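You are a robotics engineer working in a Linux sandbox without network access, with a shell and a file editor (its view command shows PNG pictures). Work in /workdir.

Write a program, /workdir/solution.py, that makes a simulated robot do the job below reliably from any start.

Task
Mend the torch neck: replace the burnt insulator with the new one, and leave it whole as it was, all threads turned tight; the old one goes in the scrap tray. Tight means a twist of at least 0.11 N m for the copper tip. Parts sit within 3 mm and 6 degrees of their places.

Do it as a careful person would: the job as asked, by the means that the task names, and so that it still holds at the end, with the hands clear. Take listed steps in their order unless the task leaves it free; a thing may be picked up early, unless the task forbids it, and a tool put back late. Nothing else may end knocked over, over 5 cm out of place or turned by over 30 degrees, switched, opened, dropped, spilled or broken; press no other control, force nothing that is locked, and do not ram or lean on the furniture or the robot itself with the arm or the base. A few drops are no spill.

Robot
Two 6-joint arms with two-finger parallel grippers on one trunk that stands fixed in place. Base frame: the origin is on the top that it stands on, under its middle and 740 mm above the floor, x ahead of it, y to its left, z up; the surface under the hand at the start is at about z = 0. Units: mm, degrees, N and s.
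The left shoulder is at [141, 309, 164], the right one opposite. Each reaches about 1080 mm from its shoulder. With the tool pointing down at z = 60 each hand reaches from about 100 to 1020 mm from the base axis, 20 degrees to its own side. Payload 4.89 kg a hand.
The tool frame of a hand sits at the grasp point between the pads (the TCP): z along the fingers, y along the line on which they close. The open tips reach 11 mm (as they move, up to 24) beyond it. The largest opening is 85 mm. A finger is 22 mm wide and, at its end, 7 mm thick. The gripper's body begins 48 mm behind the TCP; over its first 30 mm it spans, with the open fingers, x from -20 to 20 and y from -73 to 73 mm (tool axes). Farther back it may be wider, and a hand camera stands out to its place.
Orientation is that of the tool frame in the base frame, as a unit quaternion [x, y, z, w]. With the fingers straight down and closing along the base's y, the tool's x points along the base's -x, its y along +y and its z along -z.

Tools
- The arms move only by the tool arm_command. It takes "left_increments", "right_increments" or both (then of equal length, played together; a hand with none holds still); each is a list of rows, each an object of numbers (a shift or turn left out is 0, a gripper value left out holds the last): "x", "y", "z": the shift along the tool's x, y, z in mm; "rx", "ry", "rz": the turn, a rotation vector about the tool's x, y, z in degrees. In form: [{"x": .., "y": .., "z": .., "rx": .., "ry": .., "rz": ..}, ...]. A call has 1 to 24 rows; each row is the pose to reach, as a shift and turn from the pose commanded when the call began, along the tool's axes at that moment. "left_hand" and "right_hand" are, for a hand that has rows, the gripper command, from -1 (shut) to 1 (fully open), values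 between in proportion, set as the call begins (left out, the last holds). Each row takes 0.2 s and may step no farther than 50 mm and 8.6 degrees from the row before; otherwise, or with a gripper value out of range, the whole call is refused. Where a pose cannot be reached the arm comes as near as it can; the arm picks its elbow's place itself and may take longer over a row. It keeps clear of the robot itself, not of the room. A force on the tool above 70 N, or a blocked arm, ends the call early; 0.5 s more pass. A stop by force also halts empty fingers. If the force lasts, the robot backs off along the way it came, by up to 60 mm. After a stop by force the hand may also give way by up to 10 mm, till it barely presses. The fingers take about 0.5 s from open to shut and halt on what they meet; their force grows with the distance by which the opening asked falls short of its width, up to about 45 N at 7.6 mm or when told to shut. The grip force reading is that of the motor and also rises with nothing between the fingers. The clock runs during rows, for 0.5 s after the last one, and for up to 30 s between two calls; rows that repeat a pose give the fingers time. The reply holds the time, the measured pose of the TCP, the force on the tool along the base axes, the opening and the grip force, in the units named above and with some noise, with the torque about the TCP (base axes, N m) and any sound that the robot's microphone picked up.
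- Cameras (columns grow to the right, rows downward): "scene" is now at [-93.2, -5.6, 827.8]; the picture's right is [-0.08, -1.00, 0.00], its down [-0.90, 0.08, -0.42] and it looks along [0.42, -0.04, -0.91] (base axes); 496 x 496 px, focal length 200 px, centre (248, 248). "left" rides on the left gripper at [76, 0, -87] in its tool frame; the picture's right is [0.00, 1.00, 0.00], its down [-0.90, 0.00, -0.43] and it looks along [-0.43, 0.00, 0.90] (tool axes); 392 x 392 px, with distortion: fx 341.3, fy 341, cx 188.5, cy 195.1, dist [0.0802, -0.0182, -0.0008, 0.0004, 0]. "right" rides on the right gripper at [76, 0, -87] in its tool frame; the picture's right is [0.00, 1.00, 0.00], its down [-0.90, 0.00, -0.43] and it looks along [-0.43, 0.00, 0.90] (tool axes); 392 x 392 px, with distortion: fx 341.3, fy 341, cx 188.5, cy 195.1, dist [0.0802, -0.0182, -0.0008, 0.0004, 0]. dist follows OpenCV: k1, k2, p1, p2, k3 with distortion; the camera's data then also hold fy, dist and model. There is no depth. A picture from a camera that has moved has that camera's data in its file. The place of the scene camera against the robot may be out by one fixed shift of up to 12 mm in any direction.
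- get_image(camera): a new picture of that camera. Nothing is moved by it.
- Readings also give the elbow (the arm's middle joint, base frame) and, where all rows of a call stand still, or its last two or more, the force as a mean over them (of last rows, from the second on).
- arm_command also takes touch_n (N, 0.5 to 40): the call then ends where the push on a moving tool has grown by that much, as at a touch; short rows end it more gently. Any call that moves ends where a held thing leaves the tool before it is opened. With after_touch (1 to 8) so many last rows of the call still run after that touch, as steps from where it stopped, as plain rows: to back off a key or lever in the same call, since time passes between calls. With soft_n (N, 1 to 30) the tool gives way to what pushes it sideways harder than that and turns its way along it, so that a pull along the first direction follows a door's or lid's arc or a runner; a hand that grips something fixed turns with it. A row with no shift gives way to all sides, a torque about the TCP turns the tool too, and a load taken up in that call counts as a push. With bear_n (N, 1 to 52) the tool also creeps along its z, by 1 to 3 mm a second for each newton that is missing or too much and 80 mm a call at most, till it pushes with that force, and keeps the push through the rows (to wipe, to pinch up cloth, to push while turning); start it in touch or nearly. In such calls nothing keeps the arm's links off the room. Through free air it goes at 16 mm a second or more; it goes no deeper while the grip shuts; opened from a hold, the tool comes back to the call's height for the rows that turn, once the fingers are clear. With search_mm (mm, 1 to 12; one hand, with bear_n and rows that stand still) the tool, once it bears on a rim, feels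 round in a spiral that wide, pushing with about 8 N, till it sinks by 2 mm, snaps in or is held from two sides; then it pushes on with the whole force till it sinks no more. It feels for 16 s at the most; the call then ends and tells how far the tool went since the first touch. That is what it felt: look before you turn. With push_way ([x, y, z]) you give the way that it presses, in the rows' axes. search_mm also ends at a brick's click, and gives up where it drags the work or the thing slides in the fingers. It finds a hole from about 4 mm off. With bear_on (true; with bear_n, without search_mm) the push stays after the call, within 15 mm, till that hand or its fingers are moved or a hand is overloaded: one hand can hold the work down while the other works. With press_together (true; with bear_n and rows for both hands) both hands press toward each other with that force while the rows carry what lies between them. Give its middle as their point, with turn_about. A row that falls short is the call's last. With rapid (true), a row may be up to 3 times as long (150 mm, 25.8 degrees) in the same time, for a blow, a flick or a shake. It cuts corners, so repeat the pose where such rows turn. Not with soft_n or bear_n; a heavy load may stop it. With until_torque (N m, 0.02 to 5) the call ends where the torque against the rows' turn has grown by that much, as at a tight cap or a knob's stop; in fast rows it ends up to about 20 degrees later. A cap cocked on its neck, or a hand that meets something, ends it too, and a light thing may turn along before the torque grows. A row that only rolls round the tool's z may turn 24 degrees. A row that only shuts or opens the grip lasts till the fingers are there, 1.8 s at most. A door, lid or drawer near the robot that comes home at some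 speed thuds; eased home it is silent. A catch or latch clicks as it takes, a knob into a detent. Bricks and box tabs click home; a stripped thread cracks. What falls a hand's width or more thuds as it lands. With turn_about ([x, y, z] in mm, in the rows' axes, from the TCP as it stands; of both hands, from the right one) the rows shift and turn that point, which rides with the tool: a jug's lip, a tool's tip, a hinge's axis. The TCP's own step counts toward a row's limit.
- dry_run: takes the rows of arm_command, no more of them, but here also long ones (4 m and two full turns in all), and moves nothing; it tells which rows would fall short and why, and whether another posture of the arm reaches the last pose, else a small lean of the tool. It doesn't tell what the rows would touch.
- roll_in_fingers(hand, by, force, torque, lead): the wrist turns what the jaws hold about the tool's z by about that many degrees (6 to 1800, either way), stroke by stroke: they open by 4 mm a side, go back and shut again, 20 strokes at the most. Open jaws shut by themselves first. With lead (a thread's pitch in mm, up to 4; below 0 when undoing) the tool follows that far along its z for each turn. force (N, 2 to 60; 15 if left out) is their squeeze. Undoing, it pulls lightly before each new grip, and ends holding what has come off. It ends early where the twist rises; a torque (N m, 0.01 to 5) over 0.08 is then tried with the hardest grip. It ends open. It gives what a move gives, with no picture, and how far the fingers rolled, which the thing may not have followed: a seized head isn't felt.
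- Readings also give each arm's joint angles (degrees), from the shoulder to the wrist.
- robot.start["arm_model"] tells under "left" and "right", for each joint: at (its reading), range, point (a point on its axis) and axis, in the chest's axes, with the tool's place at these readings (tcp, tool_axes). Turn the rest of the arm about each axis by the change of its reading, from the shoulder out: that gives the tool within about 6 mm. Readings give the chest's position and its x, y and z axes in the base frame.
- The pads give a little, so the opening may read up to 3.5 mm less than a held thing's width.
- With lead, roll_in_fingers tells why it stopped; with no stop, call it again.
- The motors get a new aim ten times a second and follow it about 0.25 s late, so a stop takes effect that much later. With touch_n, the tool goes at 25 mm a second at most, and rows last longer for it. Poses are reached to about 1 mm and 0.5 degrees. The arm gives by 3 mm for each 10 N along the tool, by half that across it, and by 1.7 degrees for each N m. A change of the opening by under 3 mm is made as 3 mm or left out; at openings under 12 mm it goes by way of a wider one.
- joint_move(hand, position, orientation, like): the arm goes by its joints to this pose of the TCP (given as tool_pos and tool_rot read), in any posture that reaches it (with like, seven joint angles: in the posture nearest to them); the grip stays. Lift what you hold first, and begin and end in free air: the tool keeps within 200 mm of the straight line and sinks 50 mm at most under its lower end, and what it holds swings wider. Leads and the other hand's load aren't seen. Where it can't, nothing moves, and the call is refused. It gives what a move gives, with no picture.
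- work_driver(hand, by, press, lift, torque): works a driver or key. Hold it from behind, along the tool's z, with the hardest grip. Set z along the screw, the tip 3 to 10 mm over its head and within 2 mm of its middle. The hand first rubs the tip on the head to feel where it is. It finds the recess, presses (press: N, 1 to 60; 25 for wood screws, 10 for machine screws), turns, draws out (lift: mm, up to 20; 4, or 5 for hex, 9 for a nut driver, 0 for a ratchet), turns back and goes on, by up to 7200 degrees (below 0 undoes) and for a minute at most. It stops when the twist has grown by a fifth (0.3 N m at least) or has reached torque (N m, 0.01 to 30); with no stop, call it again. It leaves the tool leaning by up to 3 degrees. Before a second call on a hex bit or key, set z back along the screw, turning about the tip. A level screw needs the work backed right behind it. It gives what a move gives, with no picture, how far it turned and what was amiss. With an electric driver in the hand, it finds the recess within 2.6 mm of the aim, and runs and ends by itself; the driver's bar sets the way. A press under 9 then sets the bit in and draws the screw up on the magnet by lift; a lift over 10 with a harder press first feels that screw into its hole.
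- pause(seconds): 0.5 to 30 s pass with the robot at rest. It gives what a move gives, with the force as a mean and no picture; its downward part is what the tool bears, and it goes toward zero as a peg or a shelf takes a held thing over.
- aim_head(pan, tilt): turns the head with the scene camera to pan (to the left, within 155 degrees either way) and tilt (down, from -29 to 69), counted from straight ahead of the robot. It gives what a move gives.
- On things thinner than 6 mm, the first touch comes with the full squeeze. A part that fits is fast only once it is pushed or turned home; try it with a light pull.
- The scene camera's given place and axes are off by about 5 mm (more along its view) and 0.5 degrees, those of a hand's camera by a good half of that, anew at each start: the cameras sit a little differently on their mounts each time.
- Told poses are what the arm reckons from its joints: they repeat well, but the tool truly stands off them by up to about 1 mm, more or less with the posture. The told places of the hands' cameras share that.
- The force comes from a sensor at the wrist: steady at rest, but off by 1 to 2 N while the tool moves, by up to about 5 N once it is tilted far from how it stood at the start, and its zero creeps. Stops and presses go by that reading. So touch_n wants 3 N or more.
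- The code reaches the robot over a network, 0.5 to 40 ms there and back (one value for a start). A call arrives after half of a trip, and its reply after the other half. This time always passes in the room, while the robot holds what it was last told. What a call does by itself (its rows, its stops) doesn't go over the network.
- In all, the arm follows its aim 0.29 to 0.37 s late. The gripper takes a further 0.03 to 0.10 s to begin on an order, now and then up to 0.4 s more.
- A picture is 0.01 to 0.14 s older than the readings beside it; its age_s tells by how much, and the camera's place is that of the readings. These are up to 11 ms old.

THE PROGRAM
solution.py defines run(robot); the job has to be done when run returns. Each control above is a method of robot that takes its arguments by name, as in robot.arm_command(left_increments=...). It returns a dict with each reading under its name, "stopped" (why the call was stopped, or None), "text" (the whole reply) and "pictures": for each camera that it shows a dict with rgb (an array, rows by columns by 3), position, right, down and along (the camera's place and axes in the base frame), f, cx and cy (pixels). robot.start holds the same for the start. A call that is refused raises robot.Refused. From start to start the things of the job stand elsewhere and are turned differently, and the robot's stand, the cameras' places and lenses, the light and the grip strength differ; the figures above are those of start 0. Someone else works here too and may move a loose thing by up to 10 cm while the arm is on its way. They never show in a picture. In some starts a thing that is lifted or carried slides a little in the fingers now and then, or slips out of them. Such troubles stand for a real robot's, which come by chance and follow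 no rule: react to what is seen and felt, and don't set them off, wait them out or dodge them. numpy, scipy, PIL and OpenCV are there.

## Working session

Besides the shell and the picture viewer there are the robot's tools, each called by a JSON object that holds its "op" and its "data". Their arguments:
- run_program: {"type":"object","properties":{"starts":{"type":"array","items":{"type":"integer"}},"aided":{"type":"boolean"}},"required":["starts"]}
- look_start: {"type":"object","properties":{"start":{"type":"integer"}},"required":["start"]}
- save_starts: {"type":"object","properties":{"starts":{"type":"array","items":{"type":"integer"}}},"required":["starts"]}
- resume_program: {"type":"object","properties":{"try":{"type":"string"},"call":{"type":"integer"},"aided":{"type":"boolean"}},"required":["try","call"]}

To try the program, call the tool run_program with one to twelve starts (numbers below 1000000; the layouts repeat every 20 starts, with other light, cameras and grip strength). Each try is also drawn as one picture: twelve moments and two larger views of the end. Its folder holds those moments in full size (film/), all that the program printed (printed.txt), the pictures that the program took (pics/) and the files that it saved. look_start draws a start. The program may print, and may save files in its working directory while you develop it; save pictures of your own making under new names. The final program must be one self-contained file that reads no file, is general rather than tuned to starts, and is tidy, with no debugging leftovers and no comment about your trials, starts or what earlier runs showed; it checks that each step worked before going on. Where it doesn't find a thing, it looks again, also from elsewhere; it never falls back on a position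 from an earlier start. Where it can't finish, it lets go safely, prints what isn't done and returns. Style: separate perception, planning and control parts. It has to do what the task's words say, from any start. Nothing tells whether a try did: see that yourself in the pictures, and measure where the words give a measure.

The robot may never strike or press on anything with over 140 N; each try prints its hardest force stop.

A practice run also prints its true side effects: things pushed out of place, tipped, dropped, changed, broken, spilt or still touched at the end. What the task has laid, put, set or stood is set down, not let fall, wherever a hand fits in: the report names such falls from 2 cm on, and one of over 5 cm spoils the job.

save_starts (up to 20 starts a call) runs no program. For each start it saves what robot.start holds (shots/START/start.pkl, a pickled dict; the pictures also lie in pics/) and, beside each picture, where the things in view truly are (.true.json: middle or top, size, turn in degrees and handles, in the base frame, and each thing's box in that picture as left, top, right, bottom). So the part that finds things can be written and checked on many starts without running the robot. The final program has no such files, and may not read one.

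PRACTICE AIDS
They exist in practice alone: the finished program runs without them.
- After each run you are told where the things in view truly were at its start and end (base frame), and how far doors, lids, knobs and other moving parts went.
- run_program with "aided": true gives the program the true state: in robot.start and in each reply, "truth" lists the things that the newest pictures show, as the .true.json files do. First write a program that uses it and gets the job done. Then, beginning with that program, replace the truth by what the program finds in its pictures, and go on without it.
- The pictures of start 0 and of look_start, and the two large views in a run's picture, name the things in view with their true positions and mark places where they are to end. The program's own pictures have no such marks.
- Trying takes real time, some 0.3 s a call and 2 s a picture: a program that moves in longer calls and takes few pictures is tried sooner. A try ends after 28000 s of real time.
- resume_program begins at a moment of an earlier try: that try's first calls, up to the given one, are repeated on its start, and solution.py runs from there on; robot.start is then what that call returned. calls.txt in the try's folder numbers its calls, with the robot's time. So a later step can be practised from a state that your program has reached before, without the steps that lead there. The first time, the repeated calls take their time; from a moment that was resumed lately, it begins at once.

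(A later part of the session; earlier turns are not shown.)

```bash
cd /workdir && cat src/c_planning.py
```

```text
# =============================================================================
# Planning
# =============================================================================

YAWS = range(-105, 181, 15)
LEANS = ((55, -35), (-35, 55))      # tilts for taking a lying part and for standing it up
SLANTS = (0, -30, 30, -42, 55)      # tilts for getting at a part beside something tall
SURVEY_HEIGHT = 380.0
WRIST_KEEPS = 190.0                 # nearer to its base's axis the arm may flip to another posture
NO_POINTS = np.zeros((0, 3))


class Bench:
    """What is known of the work place."""

    def __init__(self):
        self.neck = self.stand = self.tray = self.rack = self.leaflet = None
        self.lies = {}
        self.survey = []
        self.failed_grasps = []
        self.reserved = []

    def on_neck(self, lie):
        return apart(lie.centre, self.neck) < 4 and lie.foot[2] > 65

    def seated(self, part):
        return Lie.standing(part, at(self.neck, part.seat))

    def faces(self):
        """The level faces on which a part may come to rest, the highest first."""
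        levels = ((self.stand, POST_PERCH, POST_TOP), (self.stand, SHOULDER_PERCH, SHOULDER),
                  (self.rack, RACK, RACK_TOP), (self.stand, STAND[:1], PLATE_TOP), (self.tray, TRAY, TRAY_FLOOR),
                  (self.stand, BENCH_TOP, 0.0))
        return [Face(piece, z) for spot, shape, z in levels for piece in self.things((shape, spot))]

    def things(self, *pairs):
        return [piece for shape, spot in pairs if spot is not None for piece in placed(shape, spot)]

    def other_parts(self, part):
        return [piece for other, lie in self.lies.items() if other is not part for piece in lie.shape()]

    def lookalikes(self, part):
        """What may hide the part or be taken for it."""
        shape = self.things((LEAFLET, self.leaflet), (SURROUNDINGS + TUBE + TUBE_END, self.stand))
        for twin in {NOZZLE: (TIP,), TIP: (NOZZLE, DIFFUSER, BURNT), FRESH: (BURNT,), BURNT: (FRESH,)}.get(part, ()):
            shape += self.lies[twin].shape() if twin in self.lies else []
        if part in (FRESH, BURNT):
            shape += self.things((BOLTS, self.stand), (RACK_TABS, self.rack)) + ROBOT_TRUNK
        return shape

    def room(self, without=None):
        """All that the hand must keep clear of, but for one part."""
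        return Room(self.things((STAND + BOLTS + POST + TUBE + TUBE_END + SURROUNDINGS, self.stand),
                                (TRAY_WALLS, self.tray), (RACK + RACK_TABS, self.rack), (LEAFLET, self.leaflet))
                    + self.other_parts(without) + ROBOT_TRUNK + self.reserved)

    def free_places(self, part, near):
        """Places on bare bench with room round them; near ones well within the right arm's reach first."""
        grid = box(np.arange(150, 520, 15), np.arange(-260, 330, 15), (6,))
        grid = grid[self.room(part).distances(grid, 60).min(axis=0) > 50]
        bare = np.zeros(len(grid), bool)
        for view in self.survey:
            wood = (view.likeness('wood') > 0.5) & view.valid
            bare |= view.sample(wood, grid[:, None] + circle(-6 * UP, UP, 25, 12)).min(axis=1) > 0.9
        return sorted((at(place, 0) for place in grid[bare] if not self.in_tray(place, -40)),
                      key=lambda place: apart(place, near) + 0.8 * max(0, place[1] - 150))

    def in_tray(self, place, margin):
        offset = at(place, 0) - at(self.tray, 0)
        along, across = offset @ heading(self.tray[2]), offset @ heading(self.tray[2] + 90)
        return abs(along) < 65 - margin and abs(across) < 50 - margin


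class Room:
    """Convex obstacles."""

    def __init__(self, shape):
        self.pieces = [(piece.min(axis=0), piece.max(axis=0), np.unique(ConvexHull(piece).equations.round(6), axis=0))
                       for piece in shape]
        self.slender = np.vstack([NO_POINTS] + [piece for piece in shape if np.ptp(piece[:, :2], 0).max() < 40])

    def distances(self, points, most=20.0):
        """From each obstacle (rows) to each point (columns); never too large."""
        result = np.full((len(self.pieces), len(points)), float(most))
        for row, (low, high, faces) in zip(result, self.pieces):
            near = ((points > low - most) & (points < high + most)).all(axis=1)
            row[near] = np.minimum(most, (points[near] @ faces[:, :3].T + faces[:, 3]).max(axis=1))
        return result


def skin(shape, spacing=9.0):
    """Points along the edges of a shape."""
    points = []
    for piece in shape:
        edges = {edge for face in ConvexHull(piece).simplices for edge in combinations(sorted(face), 2)}
        for a, b in edges:
            points.append(np.linspace(piece[a], piece[b], int(np.linalg.norm(piece[a] - piece[b]) / spacing) + 2))
    return np.unique(np.vstack(points).round(1), axis=0)


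@lru_cache(maxsize=None)
def hand_skin(gap):
    return np.vstack([skin(finger_shape(gap)), skin(HAND_BODY, 30.0)])


def between_jaws(gap):
    return box((-8, 8), np.linspace(-gap / 2, gap / 2, 9), np.linspace(-40, finger_reach(gap), 9))


def wrist_skin(pose, base):
    """Points on the arm's two links before the hand."""
    wrist = pose.carry(WRIST_AT)
    out = at(wrist - base, 0)
    side = heading(bearing(out) - np.sign(base[1]) * np.degrees(np.arccos(min(1, 127 / np.linalg.norm(out)))))
    back = np.cross(side, pose.rotation.apply(UP)) * -np.sign(base[1])
    joint = wrist + 100 * unit(back)
    ball = np.vstack([circle(np.zeros(3), axis, 60, 8) for axis in np.eye(3)])
    return np.vstack([ball + joint + side * offset for offset in (20, -60, -140)])


@dataclass
class Grasp:
    """A pose for gripping or letting go, come at from rise above it with the fingers gap apart."""
    pose: Pose
    width: float
    gap: float
    rise: float = 0.0
    cost: float = 0.0
    true: bool = True   # straight and centred, as the work on the neck needs

    @property
    def above(self):
        return self.pose.shifted(UP * self.rise)

    def is_like(self, other):
        turn = (self.pose.yaw - other.pose.yaw + 90) % 180 - 90
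        return apart(self.pose.place, other.pose.place) < 4 and abs(turn) < 12 and self.gap == other.gap


def grasp_of(lie, pose, width, spare):
    return Grasp(pose, width, min(85, width + spare), lie.centre[2] + lie.height / 2 + 38 - pose.place[2])


def grasps_from_above(lie):
    """Grasps with the fingers down; the narrow, off-centre and slanted ones are for tight spots."""
    part, grasps = lie.part, []
    if lie.upright:
        ways = [(yaw, part.width, ()) for yaw in YAWS]
    else:
        sizes = (part.width, part.length)
        ways = [(bearing(lie.axis) + 90 * quarter, sizes[quarter % 2], sizes[1 - quarter % 2] / 2 + np.array([1, 5]))
                for quarter in range(-4, 5)]
    for (yaw, width, by_end), tilt in product(ways, SLANTS):
        slant = np.radians(abs(tilt))
        corner = PAD_HALF * np.sin(slant)
        if lie.upright:
            ends = Pose(lie.foot + UP * (part.hold - finger_reach(width) + corner), yaw, tilt)
        else:
            ends = Pose(lie.centre, yaw, tilt).backed(-min(5, (part.width / 2 - 1.5 - corner) / np.cos(slant)))
        narrow = [(9, side * shift) for shift in (7, *by_end) for side in (-1, 1)]
        for spare, shift in [(20, 0), (9, 0), *narrow]:
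            if -130 < yaw < 215 and not (tilt and shift and lie.upright):
                grasp = grasp_of(lie, ends.backed(finger_reach(width)).shifted(heading(yaw) * shift), width, spare)
                grasp.cost, grasp.true = 70 * (spare < 20) + 40 * abs(shift) + 10 * abs(tilt), not (tilt or shift)
                grasps.append(grasp)
    return grasps


def leaning_grasps(lie):
    """Grasps of a lying part, so slanted that a quarter turn of the hand stands the part on its foot."""
    part, grasps = lie.part, []
    for axis in (lie.axis, -lie.axis)[:1 + part.two_way]:
        axis = heading(bearing(axis))
        for (tilt, _), turns in product(LEANS, (-360, 0, 360)):
            slant = np.radians(abs(tilt))
            along = max(2.5, part.length - 50) + PAD_HALF * np.cos(slant) - part.length / 2
            up = max(2.5, part.width / 2 - 9) + PAD_HALF * np.sin(slant) - part.width / 2
            pose = Pose(lie.centre + axis * along + UP * up, bearing(axis * np.sign(tilt)) + turns, tilt)
            if -150 < pose.yaw < 235:
                grasps.append(grasp_of(lie, pose.backed(finger_reach(part.width)), part.width, 20))
    return grasps


def pose_resting(load, place, yaw, tilt=0.0):
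    """The pose at which the load rests on the place."""
    lie = Pose(np.zeros(3), yaw, tilt).holding(load)
    return Pose(place + UP * lie.height / 2 - lie.centre, yaw, tilt)


class Planner:
    """Chooses poses and ways that keep a hand and its load clear of things."""

    def __init__(self, bench, hand):
        self.bench, self.hand = bench, hand
        self.body = Room(HAND_BODY)

    @property
    def open_air(self):
        return np.array([330.0, self.hand.base[1] / 4, 320.0])

    def clearances(self, room, pose, gap, extra=NO_POINTS):
        """The hand's distance from each obstacle and its body's from the bench; and its lowest point's height."""
        local = hand_skin(round(gap))
        wrist = wrist_skin(pose, self.hand.base)
        points = np.vstack([pose.carry(np.vstack([extra, local])), wrist])
        body = np.vstack([pose.carry(local[local[:, 2] < -40]), wrist])
        slender = self.body.distances(pose.rotation.inv().apply(room.slender - pose.place))
        return np.r_[room.distances(points).min(axis=1), slender.min(), body[:, 2].min()], points[:, 2].min()

    def leg(self, room, start, goal, gap):
        """Waypoints from start to goal over the things between them, or None. A load is carried low."""
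        load = self.hand.load
        extra = skin(load.shape()) if load else NO_POINTS
        count = int(max(apart(start.place, goal.place) / 15, abs(goal.yaw - start.yaw) / 15,
                        abs(goal.tilt - start.tilt) / 10)) + 2
        poses = [start.towards(goal, share) for share in np.linspace(0, 1, count)]
        spans = [apart(pose.carry(WRIST_AT), self.hand.base) for pose in poses]
        if min(spans) < min(WRIST_KEEPS, spans[0] - 1):
            return None
        levels = np.arange((min if load else max)(start.place[2], goal.place[2]), 560, 12)
        # What is too tall to rise above may be passed as closely as the way begins or ends.
        first, last = (self.clearances(room, pose.at_height(560), gap, extra)[0] for pose in (start, goal))
        margins = np.minimum(first - 1, np.clip(last - 1, -4, 11.5))

        def is_clear(pose):
            gaps, lowest = self.clearances(room, pose, gap, extra)
            return (gaps > margins).all() and lowest > (38 if load else 12)

        heights = [next((z for z in levels if is_clear(pose.at_height(z))), None) for pose in poses]
        if None in heights:
            return None
        heights = maximum_filter1d(heights, 3)
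        heights[[0, -1]] = np.maximum(heights[[0, -1]], (start.place[2], goal.place[2]))
        steps = np.arange(count)
        heights = (heights - 36 * abs(steps - steps[:, None])).max(axis=1)
        corners = [0, 0, *np.flatnonzero(abs(np.diff(heights, 2)) > 0.1) + 1, -1, -1]
        return [poses[k].at_height(heights[k]) for k in corners] + [goal]

    def route(self, goal, gap, then=()):
        """Waypoints to the goal: straight, or by way of a turn in open air, or round the arm's base; or None."""
        out = at(goal.place - self.hand.base, 0)
        if np.linalg.norm(out) > 880 or abs(bearing(out)) > 135:
            return None
        start, room, gap = self.hand.pose, self.bench.room(), min(gap, self.hand.gap)
        detour = [Pose(self.open_air, pose.yaw, pose.tilt) for pose in (start, goal)]
        front = Pose(self.hand.base + [400, 0, 460], (start.yaw + goal.yaw) / 2)
        for stations in [start, goal], [start, *detour, goal], [start, front, goal]:
            legs = [self.leg(room, a, b, gap) for a, b in zip(stations, stations[1:])]
            if all(legs) and self.hand.can_reach([*chain(*legs), *then]):
                return list(chain(*legs))
        return None

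    def choose(self, grasps, part, least=-1.5, seen=None):
        """The reachable grasp with the most room round it and the least turning, or None.

        With seen, the camera should also have a free line of sight to that point.
        """
        room, rated = self.bench.room(part), []
        for grasp in grasps:
            jaws = between_jaws(grasp.gap) if apart(grasp.pose.place, self.bench.neck) > 8 else NO_POINTS
            gaps = np.min([self.clearances(room, grasp.pose.shifted(UP * rise), grasp.gap, jaws)[0]
                           for rise in (0, 15, 30)], axis=0)
            if gaps.min() > least:
                cost = grasp.cost + (np.maximum(0, 15 - gaps) ** 2).sum() + 250 * max(0, 2 - gaps.min())
                cost += 0.2 * abs(grasp.pose.yaw - self.hand.pose.yaw)
                cost += 300 * sum(map(grasp.is_like, self.bench.failed_grasps))
                if seen is not None:
                    sight = np.linspace(seen, grasp.pose.carry(CAMERA_AT), 30)[3:]
                    cost += 30 * max(0, 12 - room.distances(sight).min())
                rated.append((cost, len(rated), grasp))
        out_of_reach = set()
        for _, _, grasp in sorted(rated):
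            way = grasp.pose.yaw, grasp.pose.tilt, round(grasp.pose.place[2] / 30)
            if way not in out_of_reach and self.route(grasp.above, grasp.gap, [grasp.pose]):
                return grasp
            out_of_reach.add(way)
        return None

    def way_out(self):
        """The shortest level shift after which the load can rise past what hangs over it."""
        room, hand = self.bench.room(self.hand.load.part), self.hand
        points = skin(hand.load_lie().shape(), 5.0)
        rising = np.vstack([points + UP * z for z in (3, 13, 23)])
        least = min(0, self.clearances(room, hand.pose, hand.gap)[0].min())
        shifts = (heading(angle) * length for length in range(0, 50, 7) for angle in range(0, 360, 30))
        return next((shift for shift in shifts if room.distances(rising + shift).min() > 0.5
                     and self.clearances(room, hand.pose.shifted(shift), hand.gap)[0].min() >= least), 0 * UP)

    def nudging(self, lie):
        """Where shut fingers can press on a wedged part, and a shift that rolls it to more room; or (None, None)."""
        room, points = self.bench.room(lie.part), skin(lie.shape(), 5.0) + UP * 2
        shifts = sorted((heading(angle) * 20 for angle in range(0, 360, 30)),
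                        key=lambda shift: -sum(room.distances(points + shift * share, 15).min(axis=1).sum()
                                               for share in (0.3, 0.6, 1)))
        spots = [at(lie.centre + lie.axis * lie.part.length * share, points[:, 2].max()) for share in (0, -0.25, 0.25)]
        presses = [Grasp(Pose(spot, yaw, tilt).backed(finger_reach(0)), 0, 0, 20, 100 * rank + 5 * abs(tilt))
                   for (rank, spot), yaw, tilt in product(enumerate(spots), YAWS, SLANTS[:3])]
        for shift in shifts[:4]:
            free = [press for press in presses if self.clearances(room, press.pose.shifted(shift), 0)[0].min() > 0]
            press = self.choose(free, lie.part)
            if press:
                return press, shift
        return None, None

    def placing(self, place, tilt=0.0, least=-1.5, yaws=YAWS, rise=14):
        """The best way to rest the load on the place, or None."""
        load, width = self.hand.load, self.hand.load_width
        return self.choose([Grasp(pose_resting(load, place, yaw, tilt), width, min(85, width + 20), rise)
                            for yaw in yaws], load.part, least)

    def free_placing(self, near, tilt=0.0):
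        """The best way to rest the load on a free place of the bench."""
        for place in self.bench.free_places(self.hand.load.part, near)[:300:4]:
            way = self.placing(place, tilt, 10, YAWS[1::2])
            if way:
                return way
        raise Trouble('there is no free place on the bench')

    def roomy_placing(self, near):
        """A way to lay the load down where a leaning hand can take it."""
        load, tilt = self.hand.load, self.hand.pose.tilt
        for place in self.bench.free_places(load.part, near)[:400:8]:
            for yaw in sorted(YAWS[1::2], key=lambda yaw: abs(yaw - self.hand.pose.yaw)):
                there = pose_resting(load, place, yaw, tilt).holding(load)
                way = self.choose(leaning_grasps(there), load.part, 14) and self.placing(place, tilt, 10, [yaw])
                if way:
                    return way
        raise Trouble('there is no room to stand the %s up' % load.part.name)

    def survey_poses(self):
        x, y = self.bench.neck
        return [Pose(np.array([max(190, x + ahead), y + aside, SURVEY_HEIGHT]))
                for ahead, aside in ((0, -170), (0, 130), (170, -60), (170, -260))]

    def lookouts(self, near):
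        """Poses from which to search: close over the place, then all over the bench and from all sides."""
        spots = at(self.bench.neck, SURVEY_HEIGHT) + box(np.arange(380, -300, -210), np.arange(-540, 541, 270), (0,))
        wide = [(apart(spot, near) + 150 * rank, rank, Pose(spot - 80 * heading(yaw), yaw))
                for rank, yaw in enumerate((0, 180, 90, -90)) for spot in spots]
        poses = [Pose(at(near, 250), yaw) for yaw in (0, 180)] + [way[2] for way in sorted(wide, key=lambda w: w[:2])]
        room = self.bench.room()
        return [pose for pose in poses
                if 260 < apart(pose.place, self.hand.base) < 800 and self.clearances(room, pose, 85)[0].min() > 15]

    def close_lookout(self, lie, views):
        """A pose for a close look at the part, from another direction than the given views; or None."""
        ways = []
        for yaw, tilt, distance in product(YAWS, SLANTS[:3], (85, 150)):
            pose = Pose(lie.centre, yaw, tilt).backed(distance)
            sights = [unit(origin - lie.centre) for origin in [pose.carry(CAMERA_AT)] + [v.origin for v in views]]
            if all(sights[0] @ other < 0.82 for other in sights[1:]):
                ways.append(Grasp(pose, 65, 85, cost=5 * abs(tilt)))
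        best = self.choose(ways, lie.part, 11.5, lie.centre)
        return best and best.pose
```

```bash
cd /workdir && cat src/e_job.py
```

```text
# =============================================================================
# The job
# =============================================================================

TIGHT = 0.11
STROKE = 300.0
STROKE_LEAD = THREAD_PITCH * STROKE / 360


class Mender:
    def __init__(self, robot):
        self.robot = robot
        self.left, self.right = Hand(robot, 'left'), Hand(robot, 'right')
        self.hand = self.right
        self.bench = Bench()
        self.lost_at = None
        self.set_aside = set()
        self.tip_twist = 0.0

    @property
    def plan(self):
        return Planner(self.bench, self.hand)

    def steps(self):
        return [('finding the things', self.look_round),
                ('taking off the nozzle', lambda: self.bring(NOZZLE, self.park)),
                ('unscrewing the tip', lambda: self.bring(TIP, self.park)),
                ('taking off the diffuser', lambda: self.bring(DIFFUSER, self.park)),
                ('scrapping the burnt insulator', lambda: self.bring(BURNT, self.put_in_tray)),
                ('fitting the new insulator', lambda: self.bring(FRESH, self.slide_on)),
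                ('fitting the diffuser', lambda: self.bring(DIFFUSER, self.slide_on)),
                ('screwing the tip in tight', lambda: self.bring(TIP, self.screw_in)),
                ('pushing the nozzle on', lambda: self.bring(NOZZLE, self.push_on)),
                ('checking the scrap tray', self.check_tray)]

    def travel(self, goal, gap=None):
        """Go to the goal, with the fingers gap apart or as they are; whether there was a way."""
        hand = self.hand
        gap = gap or hand.gap
        route = self.plan.route(goal, gap)
        if route and hand.load:
            hand.carry_along(route)
        elif route:
            hand.move(*route, gap=gap if gap < hand.gap - 2 else None, settle=2)
            if gap > hand.gap + 2:
                hand.set_gap(gap)
        return route is not None

    def go_above(self, grasp, gap=None):
        if grasp is None or not self.travel(grasp.above, gap):
            raise OutOfReach('there is no free way for the hand')

    def views_from(self, poses, gap=None):
        return (self.hand.look() for pose in poses if self.travel(pose, gap))

    # ---- finding things

    def look_round(self):
        self.left.stow()
        self.hand.move(self.hand.pose.at_height(420), gap=85)
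        self.measure_neck(self.spot_stand())
        bench = self.bench
        bench.lies = {part: bench.seated(part) for part in (BURNT, DIFFUSER, TIP, NOZZLE)}
        self.hand.move(self.hand.pose.at_height(SURVEY_HEIGHT))
        for view in self.views_from(self.plan.survey_poses() + self.plan.lookouts(bench.neck)[:12], 85):
            bench.survey.append(view)
            if len(bench.survey) >= 3 and not self.read_survey():
                return
        raise Trouble('not found: ' + ', '.join(self.read_survey()))

    def spot_stand(self):
        """The stand's rough place, from the head or else from the raised hand."""
        for pan in (0, 20, -20):
            self.robot.aim_head(pan=pan, tilt=69)
            place = find_stand(View(self.robot.get_image(camera='scene')['pictures']['scene']))
            if place is not None:
                return place
        for y in (0, 200, -200):
            self.hand.move(Pose(np.array([260.0, y, 420])), settle=2)
            place = find_stand(self.hand.look())
            if place is not None:
                return place
        raise Trouble('the stand with the neck was not found')

    def measure_neck(self, rough):
        """Look at the nozzle's mouth from all round: that gives the neck's axis and the camera's true pose."""
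        hand = self.hand
        hand.move(Pose(at(rough, 420)))
        for yaws in ((0, 90, -90, 0), (45, 135, -45, 0)):
            views, mouths = [], []
            for z, yaw in zip((290, 190, 190, 190), yaws):
                hand.move(Pose(at(rough, z), hand.pose.yaw), Pose(at(rough, z), yaw), settle=3)
                view = hand.look()
                mouth = find_mouth(view, rough, 8 if mouths else 30)
                if mouth is not None:
                    views.append(view)
                    mouths.append(mouth)
                    rough = mouths[0]
            result = calibrate(views, mouths) if len(views) == 4 else None
            if result:
                hand.mount_error, self.bench.neck = result
                self.bench.stand = np.append(self.bench.neck, find_stand_turn(views, self.bench.neck))
                return
        raise Trouble('the nozzle was not found on the neck')

    def read_survey(self):
        """Fill in the bench from the survey; returns what is still missing."""
        bench, views = self.bench, self.bench.survey
        bench.leaflet = find_block(views, LEAFLET, 'white', 60, (8000, 400000), 0.5, (bench.neck, 550))
        bench.tray = find_block(views, TRAY, 'red', 14, (2000, 25000), 0.7)
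        bench.rack = find_rack(views)
        for view in views:
            lie = find_part([view], FRESH, bench.lookalikes(FRESH), bench.faces())
            if lie and lie.upright:
                bench.lies[FRESH] = lie
                break
        found = (('the scrap tray', bench.tray), ('the rack', bench.rack), ('the new insulator', bench.lies.get(FRESH)))
        return [name for name, thing in found if thing is None]

    def find_tray(self):
        """Look for the tray from above, where it last stood and then elsewhere; returns the view that shows it."""
        bench = self.bench
        for view in self.views_from([Pose(at(bench.tray, 220), self.hand.pose.yaw)] + self.plan.lookouts(bench.tray)):
            spot = find_block([view], TRAY, 'red', 14, (2000, 25000), 0.7)
            if spot is not None:
                bench.tray = spot
                return view
        raise Trouble('the scrap tray was not found')

    def search(self, part, near):
        """Yields places where the part seems to be, looking from ever more poses."""
        bench = self.bench
        for view in self.views_from(self.plan.lookouts(near), 85):
            ignore = bench.lookalikes(part)
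            lie = find_on_neck(view, part, bench.neck, ignore) or find_part([view], part, ignore, bench.faces())
            if lie:
                self.lost_at = lie.centre
                yield lie

    def look_closely(self, guess):
        """The part as seen from just above the guess, or else from two sides; or None."""
        grasp = guess.upright and self.plan.choose(grasps_from_above(guess), guess.part, seen=guess.centre)
        above = list(self.views_from([grasp.above.shifted(UP * 8)], grasp.gap)) if grasp else []
        return self.read_close(above, guess) or self.read_close(self.side_views(guess), guess)

    def side_views(self, lie):
        views = []
        while len(views) < 2:
            pose = self.plan.close_lookout(lie, views)
            if not (pose and self.travel(pose, 85)):
                break
            views.append(self.hand.look())
        return views

    def read_close(self, views, guess):
        bench, part = self.bench, guess.part
        if not views:
            return None
        ignore = bench.lookalikes(part)
        on_axis = bench.on_neck(guess) and find_on_neck(views[0], part, bench.neck, ignore)
        return on_axis or find_by_bore(views[0], guess, 10) or \
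            find_part(views, part, ignore, bench.faces(), (guess.centre, 130))

    def sight(self, part):
        """Find a part for certain: where it was left, or wherever it has got to."""
        last, in_vain = self.bench.lies.pop(part, None), []
        if last:
            self.lost_at = last.centre
        for guess in chain([last] if last else [], self.search(part, self.lost_at)):
            if sum(apart(guess.centre, place) < 10 for place in in_vain) > 1:
                continue
            in_vain.append(guess.centre)
            for _ in range(3):
                found = self.look_closely(guess)
                if found is None:
                    break
                if apart(found.centre, guess.centre) < 10 and found.upright == guess.upright:
                    self.bench.lies[part] = found
                    return found
                guess = found
        raise OutOfReach('the %s was not found within reach' % part.name)

    # ---- taking parts

    def bring(self, part, deliver):
        """Take the part and deliver it; what slips or does not stay is taken again."""
        setback, failures = None, 0
        for _ in range(10):
            try:
                if setback:
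                    self.recover(part, setback)
                    setback = None
                self.fetch(part)
                if deliver(part):
                    return
            except Trouble as trouble:
                setback = trouble
                failures += not isinstance(trouble, Slipped)
                if failures == 3 or self.hand is self.left:
                    raise
        raise Trouble('the %s did not get to its place' % part.name)

    def recover(self, part, setback):
        print('Trying again, since %s.' % setback)
        if isinstance(setback, Slipped):
            self.note_slip(part)
        else:
            self.hands_clear()
            lie = self.bench.lies.get(part)
            if isinstance(setback, OutOfReach) and not (lie and self.bench.on_neck(lie)):
                self.retrieve_with_left(part)

    def note_slip(self, part):
        self.lost_at = self.hand.place
        self.bench.lies.pop(part, None)
        self.hand.check_hold(part)
        if self.hand.load:
            self.hands_clear()

    def retrieve_with_left(self, part):
        """Let the left hand bring back a part that has rolled beyond the right one's reach."""
        if not self.travel(Pose(RIGHT_WAITS)):
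            return
        self.hand, self.bench.reserved = self.left, RIGHT_SIDE
        try:
            self.fetch(part)
            self.park(part)
        except Slipped:
            self.note_slip(part)
        except Trouble as trouble:
            print('The left hand gives up, since %s.' % trouble)
        self.hands_clear()
        self.left.stow()
        self.hand, self.bench.reserved = self.right, []

    def fetch(self, part):
        """Ends with the part in the hand: upright, unless it is scrap."""
        bench, missed = self.bench, None
        for attempt in range(8):
            lie = bench.lies.get(part)
            if attempt or lie is None or not bench.on_neck(lie):
                lie = self.sight(part)
            if bench.on_neck(lie):
                if self.unscrew(lie) if part is TIP else self.lift_off(lie):
                    return
            elif lie.upright or part is BURNT:
                unmoved = missed is not None and apart(missed.centre, lie.centre) < 2
                grasp = self.plan.choose(grasps_from_above(lie), part, seen=lie.centre)
                if not self.take(lie, grasp, look=lie.upright and not unmoved):
                    missed = lie
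                elif grasp.true:
                    return
                else:
                    self.set_down(self.plan.free_placing(bench.neck, grasp.pose.tilt))
            else:
                self.stand_up(lie)
        raise OutOfReach('the %s could not be picked up' % part.name)

    def take(self, lie, grasp, look=False):
        """Lower the open hand round a part and grip it; whether it is held. With look, check its place first."""
        bench, hand = self.bench, self.hand
        if grasp is None and not bench.on_neck(lie):
            self.nudge(lie)
            return False
        self.go_above(grasp, grasp and grasp.gap)
        if hand.feel_down(grasp.pose.place[2], 5):
            hand.move(hand.pose.shifted(UP))
        if hand.place[2] < grasp.pose.place[2] + 4:
            hand.centre_on(grasp.pose.place)
            now = find_again(hand.look(), lie, bench.lookalikes(lie.part)) if look else lie
            if now and apart(now.centre, lie.centre) < 3.5:
                if hand.grip(lie, grasp.width) and (lie.upright or self.draw_out()):
                    del bench.lies[lie.part]
                    return True
                hand.set_gap(grasp.gap)
        bench.failed_grasps.append(grasp)
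        hand.move(hand.pose.at_height(grasp.above.place[2]))
        return False

    def nudge(self, lie):
        """Press lightly on a part that the fingers cannot get round, and roll it to where there is more room."""
        hand = self.hand
        hand.set_gap(0)
        press, shift = self.plan.nudging(lie)
        self.go_above(press)
        hand.feel_down(press.pose.place[2] - 10, 3)
        hand.move(hand.pose.shifted(shift), shift=4.0, touch_n=8)
        hand.move(hand.pose.at_height(press.above.place[2] + 20))

    def draw_out(self):
        """Ease a lying part out from under what hangs over it, and lift it; whether it came free."""
        hand = self.hand
        out = hand.pose.shifted(self.plan.way_out() + UP)
        if any(hand.move(pose, shift=5.0, touch_n=10) for pose in (out, out.shifted(UP * 20))):
            hand.move(hand.pose.at_height(out.place[2]))
            hand.load = None
        return hand.load is not None

    def lift_off(self, lie):
        """Draw the nozzle or a ring straight up off the neck."""
        if not self.take(lie, self.plan.choose(grasps_from_above(lie), lie.part)):
            return False
        top = max([POST_TOP] + [other.top[2] for other in self.bench.lies.values() if self.bench.on_neck(other)])
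        self.hand.move(self.hand.pose.shifted(UP * 24), shift=6.0)
        self.hand.move(self.hand.pose.at_height(self.level_for(top + 12)), shift=26.0)
        return True

    def unscrew(self, lie):
        hand = self.hand
        self.go_above(Grasp(Pose(lie.top + UP * 38, hand.pose.yaw), TIP.width, hand.gap))
        first = hand.unwound_yaw - STROKE / 2
        if not self.take(lie, grasp_of(lie, Pose(lie.foot + UP * TIP.hold, first), TIP.width, 10)):
            return False
        place = hand.pose.place
        for _ in range(12):
            place = place + UP * STROKE_LEAD
            hand.move(Pose(place, first + STROKE), gap=0)
            if not hand.holds_fast():
                hand.move(hand.pose.at_height(POST_TOP + 14 + TIP.hold))
                return True
            self.wind_back(Pose(place, first))
        raise Trouble('the tip does not come off its thread')

    def wind_back(self, pose):
        """Let go of the tip on its thread and turn the open hand back for the next stroke."""
        hand = self.hand
        load, hand.load = hand.load, None
        hand.move(Pose(pose.place, hand.pose.yaw), pose, gap=TIP.width + 9, settle=1)
        hand.load = load

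    def stand_up(self, lie):
        """Stand a lying part on its foot, or first lay it where the hand has room for that."""
        part, hand = lie.part, self.hand
        level = abs(lie.axis[2]) < 0.12 and lie.centre[2] < part.width / 2 + 4
        flat = Lie(part, at(lie.centre, part.width / 2), heading(bearing(lie.axis)))
        grasp = self.plan.choose(leaning_grasps(flat), part, 5) if level else None
        if grasp:
            if self.take(flat, grasp):
                tilt = dict(LEANS)[grasp.pose.tilt]
                if Pose(np.zeros(3), 0, tilt).holding(hand.load).axis[2] < 0:
                    hand.load.axis = -hand.load.axis
                self.set_down(self.plan.free_placing(lie.centre, tilt))
        elif self.take(lie, self.plan.choose(grasps_from_above(lie), part, seen=lie.centre)):
            self.set_down(self.plan.roomy_placing(lie.centre))

    # ---- putting parts down; each of these tells whether the part is seen where it belongs

    def hover(self, way):
        self.go_above(way)
        self.hand.centre_on(way.pose.place)

    def resting_lie(self, floor):
        """The load as it rests on the level floor."""
        lie = self.hand.load_lie()
        lie = Lie(lie.part, lie.centre, UP) if lie.upright else lie
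        return Lie(lie.part, at(lie.centre, floor + lie.height / 2), lie.axis)

    def release(self, lie):
        """Open the fingers and rise till the camera sees the whole part."""
        self.hand.let_go()
        self.bench.lies[lie.part] = lie
        self.hand.move(self.hand.pose.at_height(lie.centre[2] + lie.height / 2 + 46), settle=2)

    def lower_to(self, z):
        """Lower the load till it rests, which should be at the tool's height z; an early touch is tried again."""
        if self.hand.feel_down(z - 50) and self.hand.place[2] > z + 5:
            self.hand.feel_down(z - 50, 6)

    def set_down(self, way):
        self.hover(way)
        self.lower_to(way.pose.place[2])
        self.release(self.resting_lie(0.0))

    def park(self, part):
        self.set_down(self.plan.free_placing(self.bench.neck))
        return find_again(self.hand.look(), self.bench.lies[part], self.bench.lookalikes(part)) is not None

    def put_in_tray(self, part):
        bench, hand = self.bench, self.hand
        for _ in range(4):
            way = self.plan.placing(at(bench.tray, TRAY_FLOOR), rise=40)
            self.go_above(way)
            self.lower_to(way.pose.place[2])
            low = hand.place[2] < way.pose.place[2] + 12
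            if low and colour_share(hand.look(), 'red', circle(at(hand.place, TRAY_FLOOR), UP, 24)) > 0.7:
                self.release(self.resting_lie(TRAY_FLOOR))
                return self.scrap_in_tray()
            hand.move(way.above)
            self.find_tray()
        raise Trouble('the scrap tray does not stay in its place')

    def scrap_in_tray(self):
        bench = self.bench
        view = self.find_tray()
        lie = find_part([view], BURNT, bench.lookalikes(BURNT), bench.faces(), (bench.tray, 80))
        if lie:
            bench.lies[BURNT] = lie
        return lie is not None and bench.in_tray(lie.centre, 5)

    def check_tray(self):
        if not self.scrap_in_tray() and not self.bench.in_tray(self.sight(BURNT).centre, 5):
            self.bring(BURNT, self.put_in_tray)

    def over_neck(self, z):
        """Bring the upright load's foot over the neck's axis, a little above z."""
        self.hover(self.plan.placing(at(self.bench.neck, z), least=-10))

    def foot_height(self):
        return self.hand.load_lie().foot[2]

    def level_for(self, z):
        """The height of the tool at which the load's foot is at z."""
        return self.hand.place[2] + z - self.foot_height()

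    def slide_on(self, part):
        """Lower a ring over the post, feeling for the way in where it meets the rim."""
        hand = self.hand
        for _ in range(3):
            self.over_neck(POST_TOP)
            hand.feel_down(self.level_for(part.seat - 6))
            if self.foot_height() > part.seat + 5:
                hand.feel_for_hole()
                hand.feel_down(self.level_for(part.seat - 6))
            if self.foot_height() < part.seat + 10:
                self.release(self.bench.seated(part))
                return self.is_seated(part)
            hand.move(hand.pose.at_height(self.level_for(POST_TOP + 14)))
        return self.put_aside(part)

    def put_aside(self, part):
        """Set down a part that does not go on, so as to grip it anew.

        If that has not helped it may be upside down: then it is laid on its side, where its ends can be told apart.
        """
        tilt = max(SLANTS) if part in self.set_aside and not part.two_way else 0
        self.set_aside ^= {part}
        self.set_down(self.plan.free_placing(self.bench.neck, tilt))
        return False

    def is_seated(self, part):
        lie = find_on_neck(self.hand.look(), part, self.bench.neck, [])
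        if lie is None:
            self.lost_at = self.bench.lies.pop(part).centre
        elif lie.foot[2] > part.seat + 3.5:
            self.bench.lies[part] = lie
        return lie is not None and lie.foot[2] <= part.seat + 3.5

    def screw_in(self, part):
        self.over_neck(POST_TOP)
        first = self.hand.unwound_yaw + STROKE / 2
        self.catch_thread(first)
        self.run_down(first)
        self.release(self.bench.seated(part))
        return self.is_seated(part)

    def catch_thread(self, first):
        """Set the tip on the neck and give it its first turn."""
        hand = self.hand
        for attempt in range(4):
            pose = pose_resting(hand.load, at(self.bench.neck, POST_TOP), first)
            hand.move(Pose(hand.pose.place, first), pose.shifted(UP * 14), settle=2)
            hand.centre_on(pose.place)
            hand.feel_down(pose.place[2] - 7)
            if attempt:
                hand.feel_for_hole()
            pressed = Pose(hand.pose.place - 0.8 * UP, first)
            hand.move(pressed, Pose(pressed.place - UP * STROKE_LEAD, first - STROKE))
            if hand.holds_fast():
                return
            hand.move(hand.pose.shifted(UP * 8))
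        raise Trouble('the tip does not catch its thread')

    def run_down(self, first):
        """Turn the tip down its thread, stroke by stroke, till it is tight."""
        hand, home = self.hand, TIP.seat + TIP.hold
        self.wind_back(Pose(at(self.bench.neck, POST_TOP + TIP.hold - 2), first))
        hand.centre_on(self.bench.neck)
        place = hand.pose.place
        for _ in range(12):
            place = at(place, max(home, place[2] - STROKE_LEAD))
            stopped = hand.move(Pose(place, first - STROKE), gap=0, until_torque=1.5 * TIGHT)
            if (stopped or hand.twist > TIGHT / 2) and self.tighten(Pose(place, first)):
                return
            self.wind_back(Pose(place, first))
        raise Trouble('the tip does not come tight')

    def tighten(self, start):
        """Turn on slowly with the hardest grip; whether the measured twist stays above the mark."""
        hand, twists = self.hand, []
        self.wind_back(start)
        zero = hand.twist
        for turn in np.arange(30, STROKE + 1, 30):
            hand.move(Pose(start.place, start.yaw - turn), gap=None if twists else 0, roll=6.0)
            twists.append(hand.twist - zero)
            if len(twists) >= 4 and not TIGHT / 2 < np.mean(twists[-4:]) < 1.4 * TIGHT:
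                break
        self.tip_twist = np.mean(twists[-4:])
        return self.tip_twist > TIGHT

    def push_on(self, part):
        hand, bench, top = self.hand, self.bench, TIP.seat + TIP.length
        for _ in range(3):
            self.over_neck(top)
            hand.feel_down(self.level_for(part.seat - 6), 5)
            if self.foot_height() > part.seat + 13:
                hand.feel_for_hole()
            if self.foot_height() < part.seat + 24:
                hand.feel_down(self.level_for(part.seat - 16), 22)
                if hand.resists_tug():
                    break
            hand.move(hand.pose.at_height(self.level_for(top + 14)), shift=15.0)
        else:
            return self.put_aside(part)
        self.release(bench.seated(part))
        height = mouth_height(hand.look(), bench.neck)
        if height is None:
            self.lost_at = bench.lies.pop(part).centre
            return False
        bench.lies[part] = Lie.standing(part, at(bench.neck, height - part.length))
        return abs(height - part.seat - part.length) < 5

    def hands_clear(self):
        """Set down what is still held, and raise the open hand."""
        hand = self.hand
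        try:
            if hand.load:
                if apart(hand.place, self.bench.neck) > 8 or self.foot_height() > POST_TOP + 2:
                    self.set_down(self.plan.free_placing(hand.place, hand.pose.tilt))
                else:
                    self.release(hand.load_lie())
        except Trouble:
            load, hand.load = hand.load, None
            if load:
                hand.feel_down(10)
                hand.let_go()
        if hand.read('gripper_force') > 10:
            hand.set_gap(hand.gap + 10)
        if not self.travel(Pose(self.plan.open_air, hand.pose.yaw)):
            hand.move(hand.pose.shifted(UP * 100))


def run(robot):
    mender = Mender(robot)
    for index, (name, step) in enumerate(mender.steps()):
        try:
            step()
        except (Trouble, Blocked, robot.Refused) as trouble:
            print('Stopped at %s: %s.' % (name, trouble))
            print('Not done: %s.' % '; '.join(left for left, _ in mender.steps()[index:]))
            break
    else:
        print('The neck is mended, its tip tight at %.2f N m; the burnt insulator is in the tray.' % mender.tip_twist)
    try:
        mender.hands_clear()
    except (Trouble, Blocked) as trouble:
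        print('The hand could not be raised: %s.' % trouble)
```

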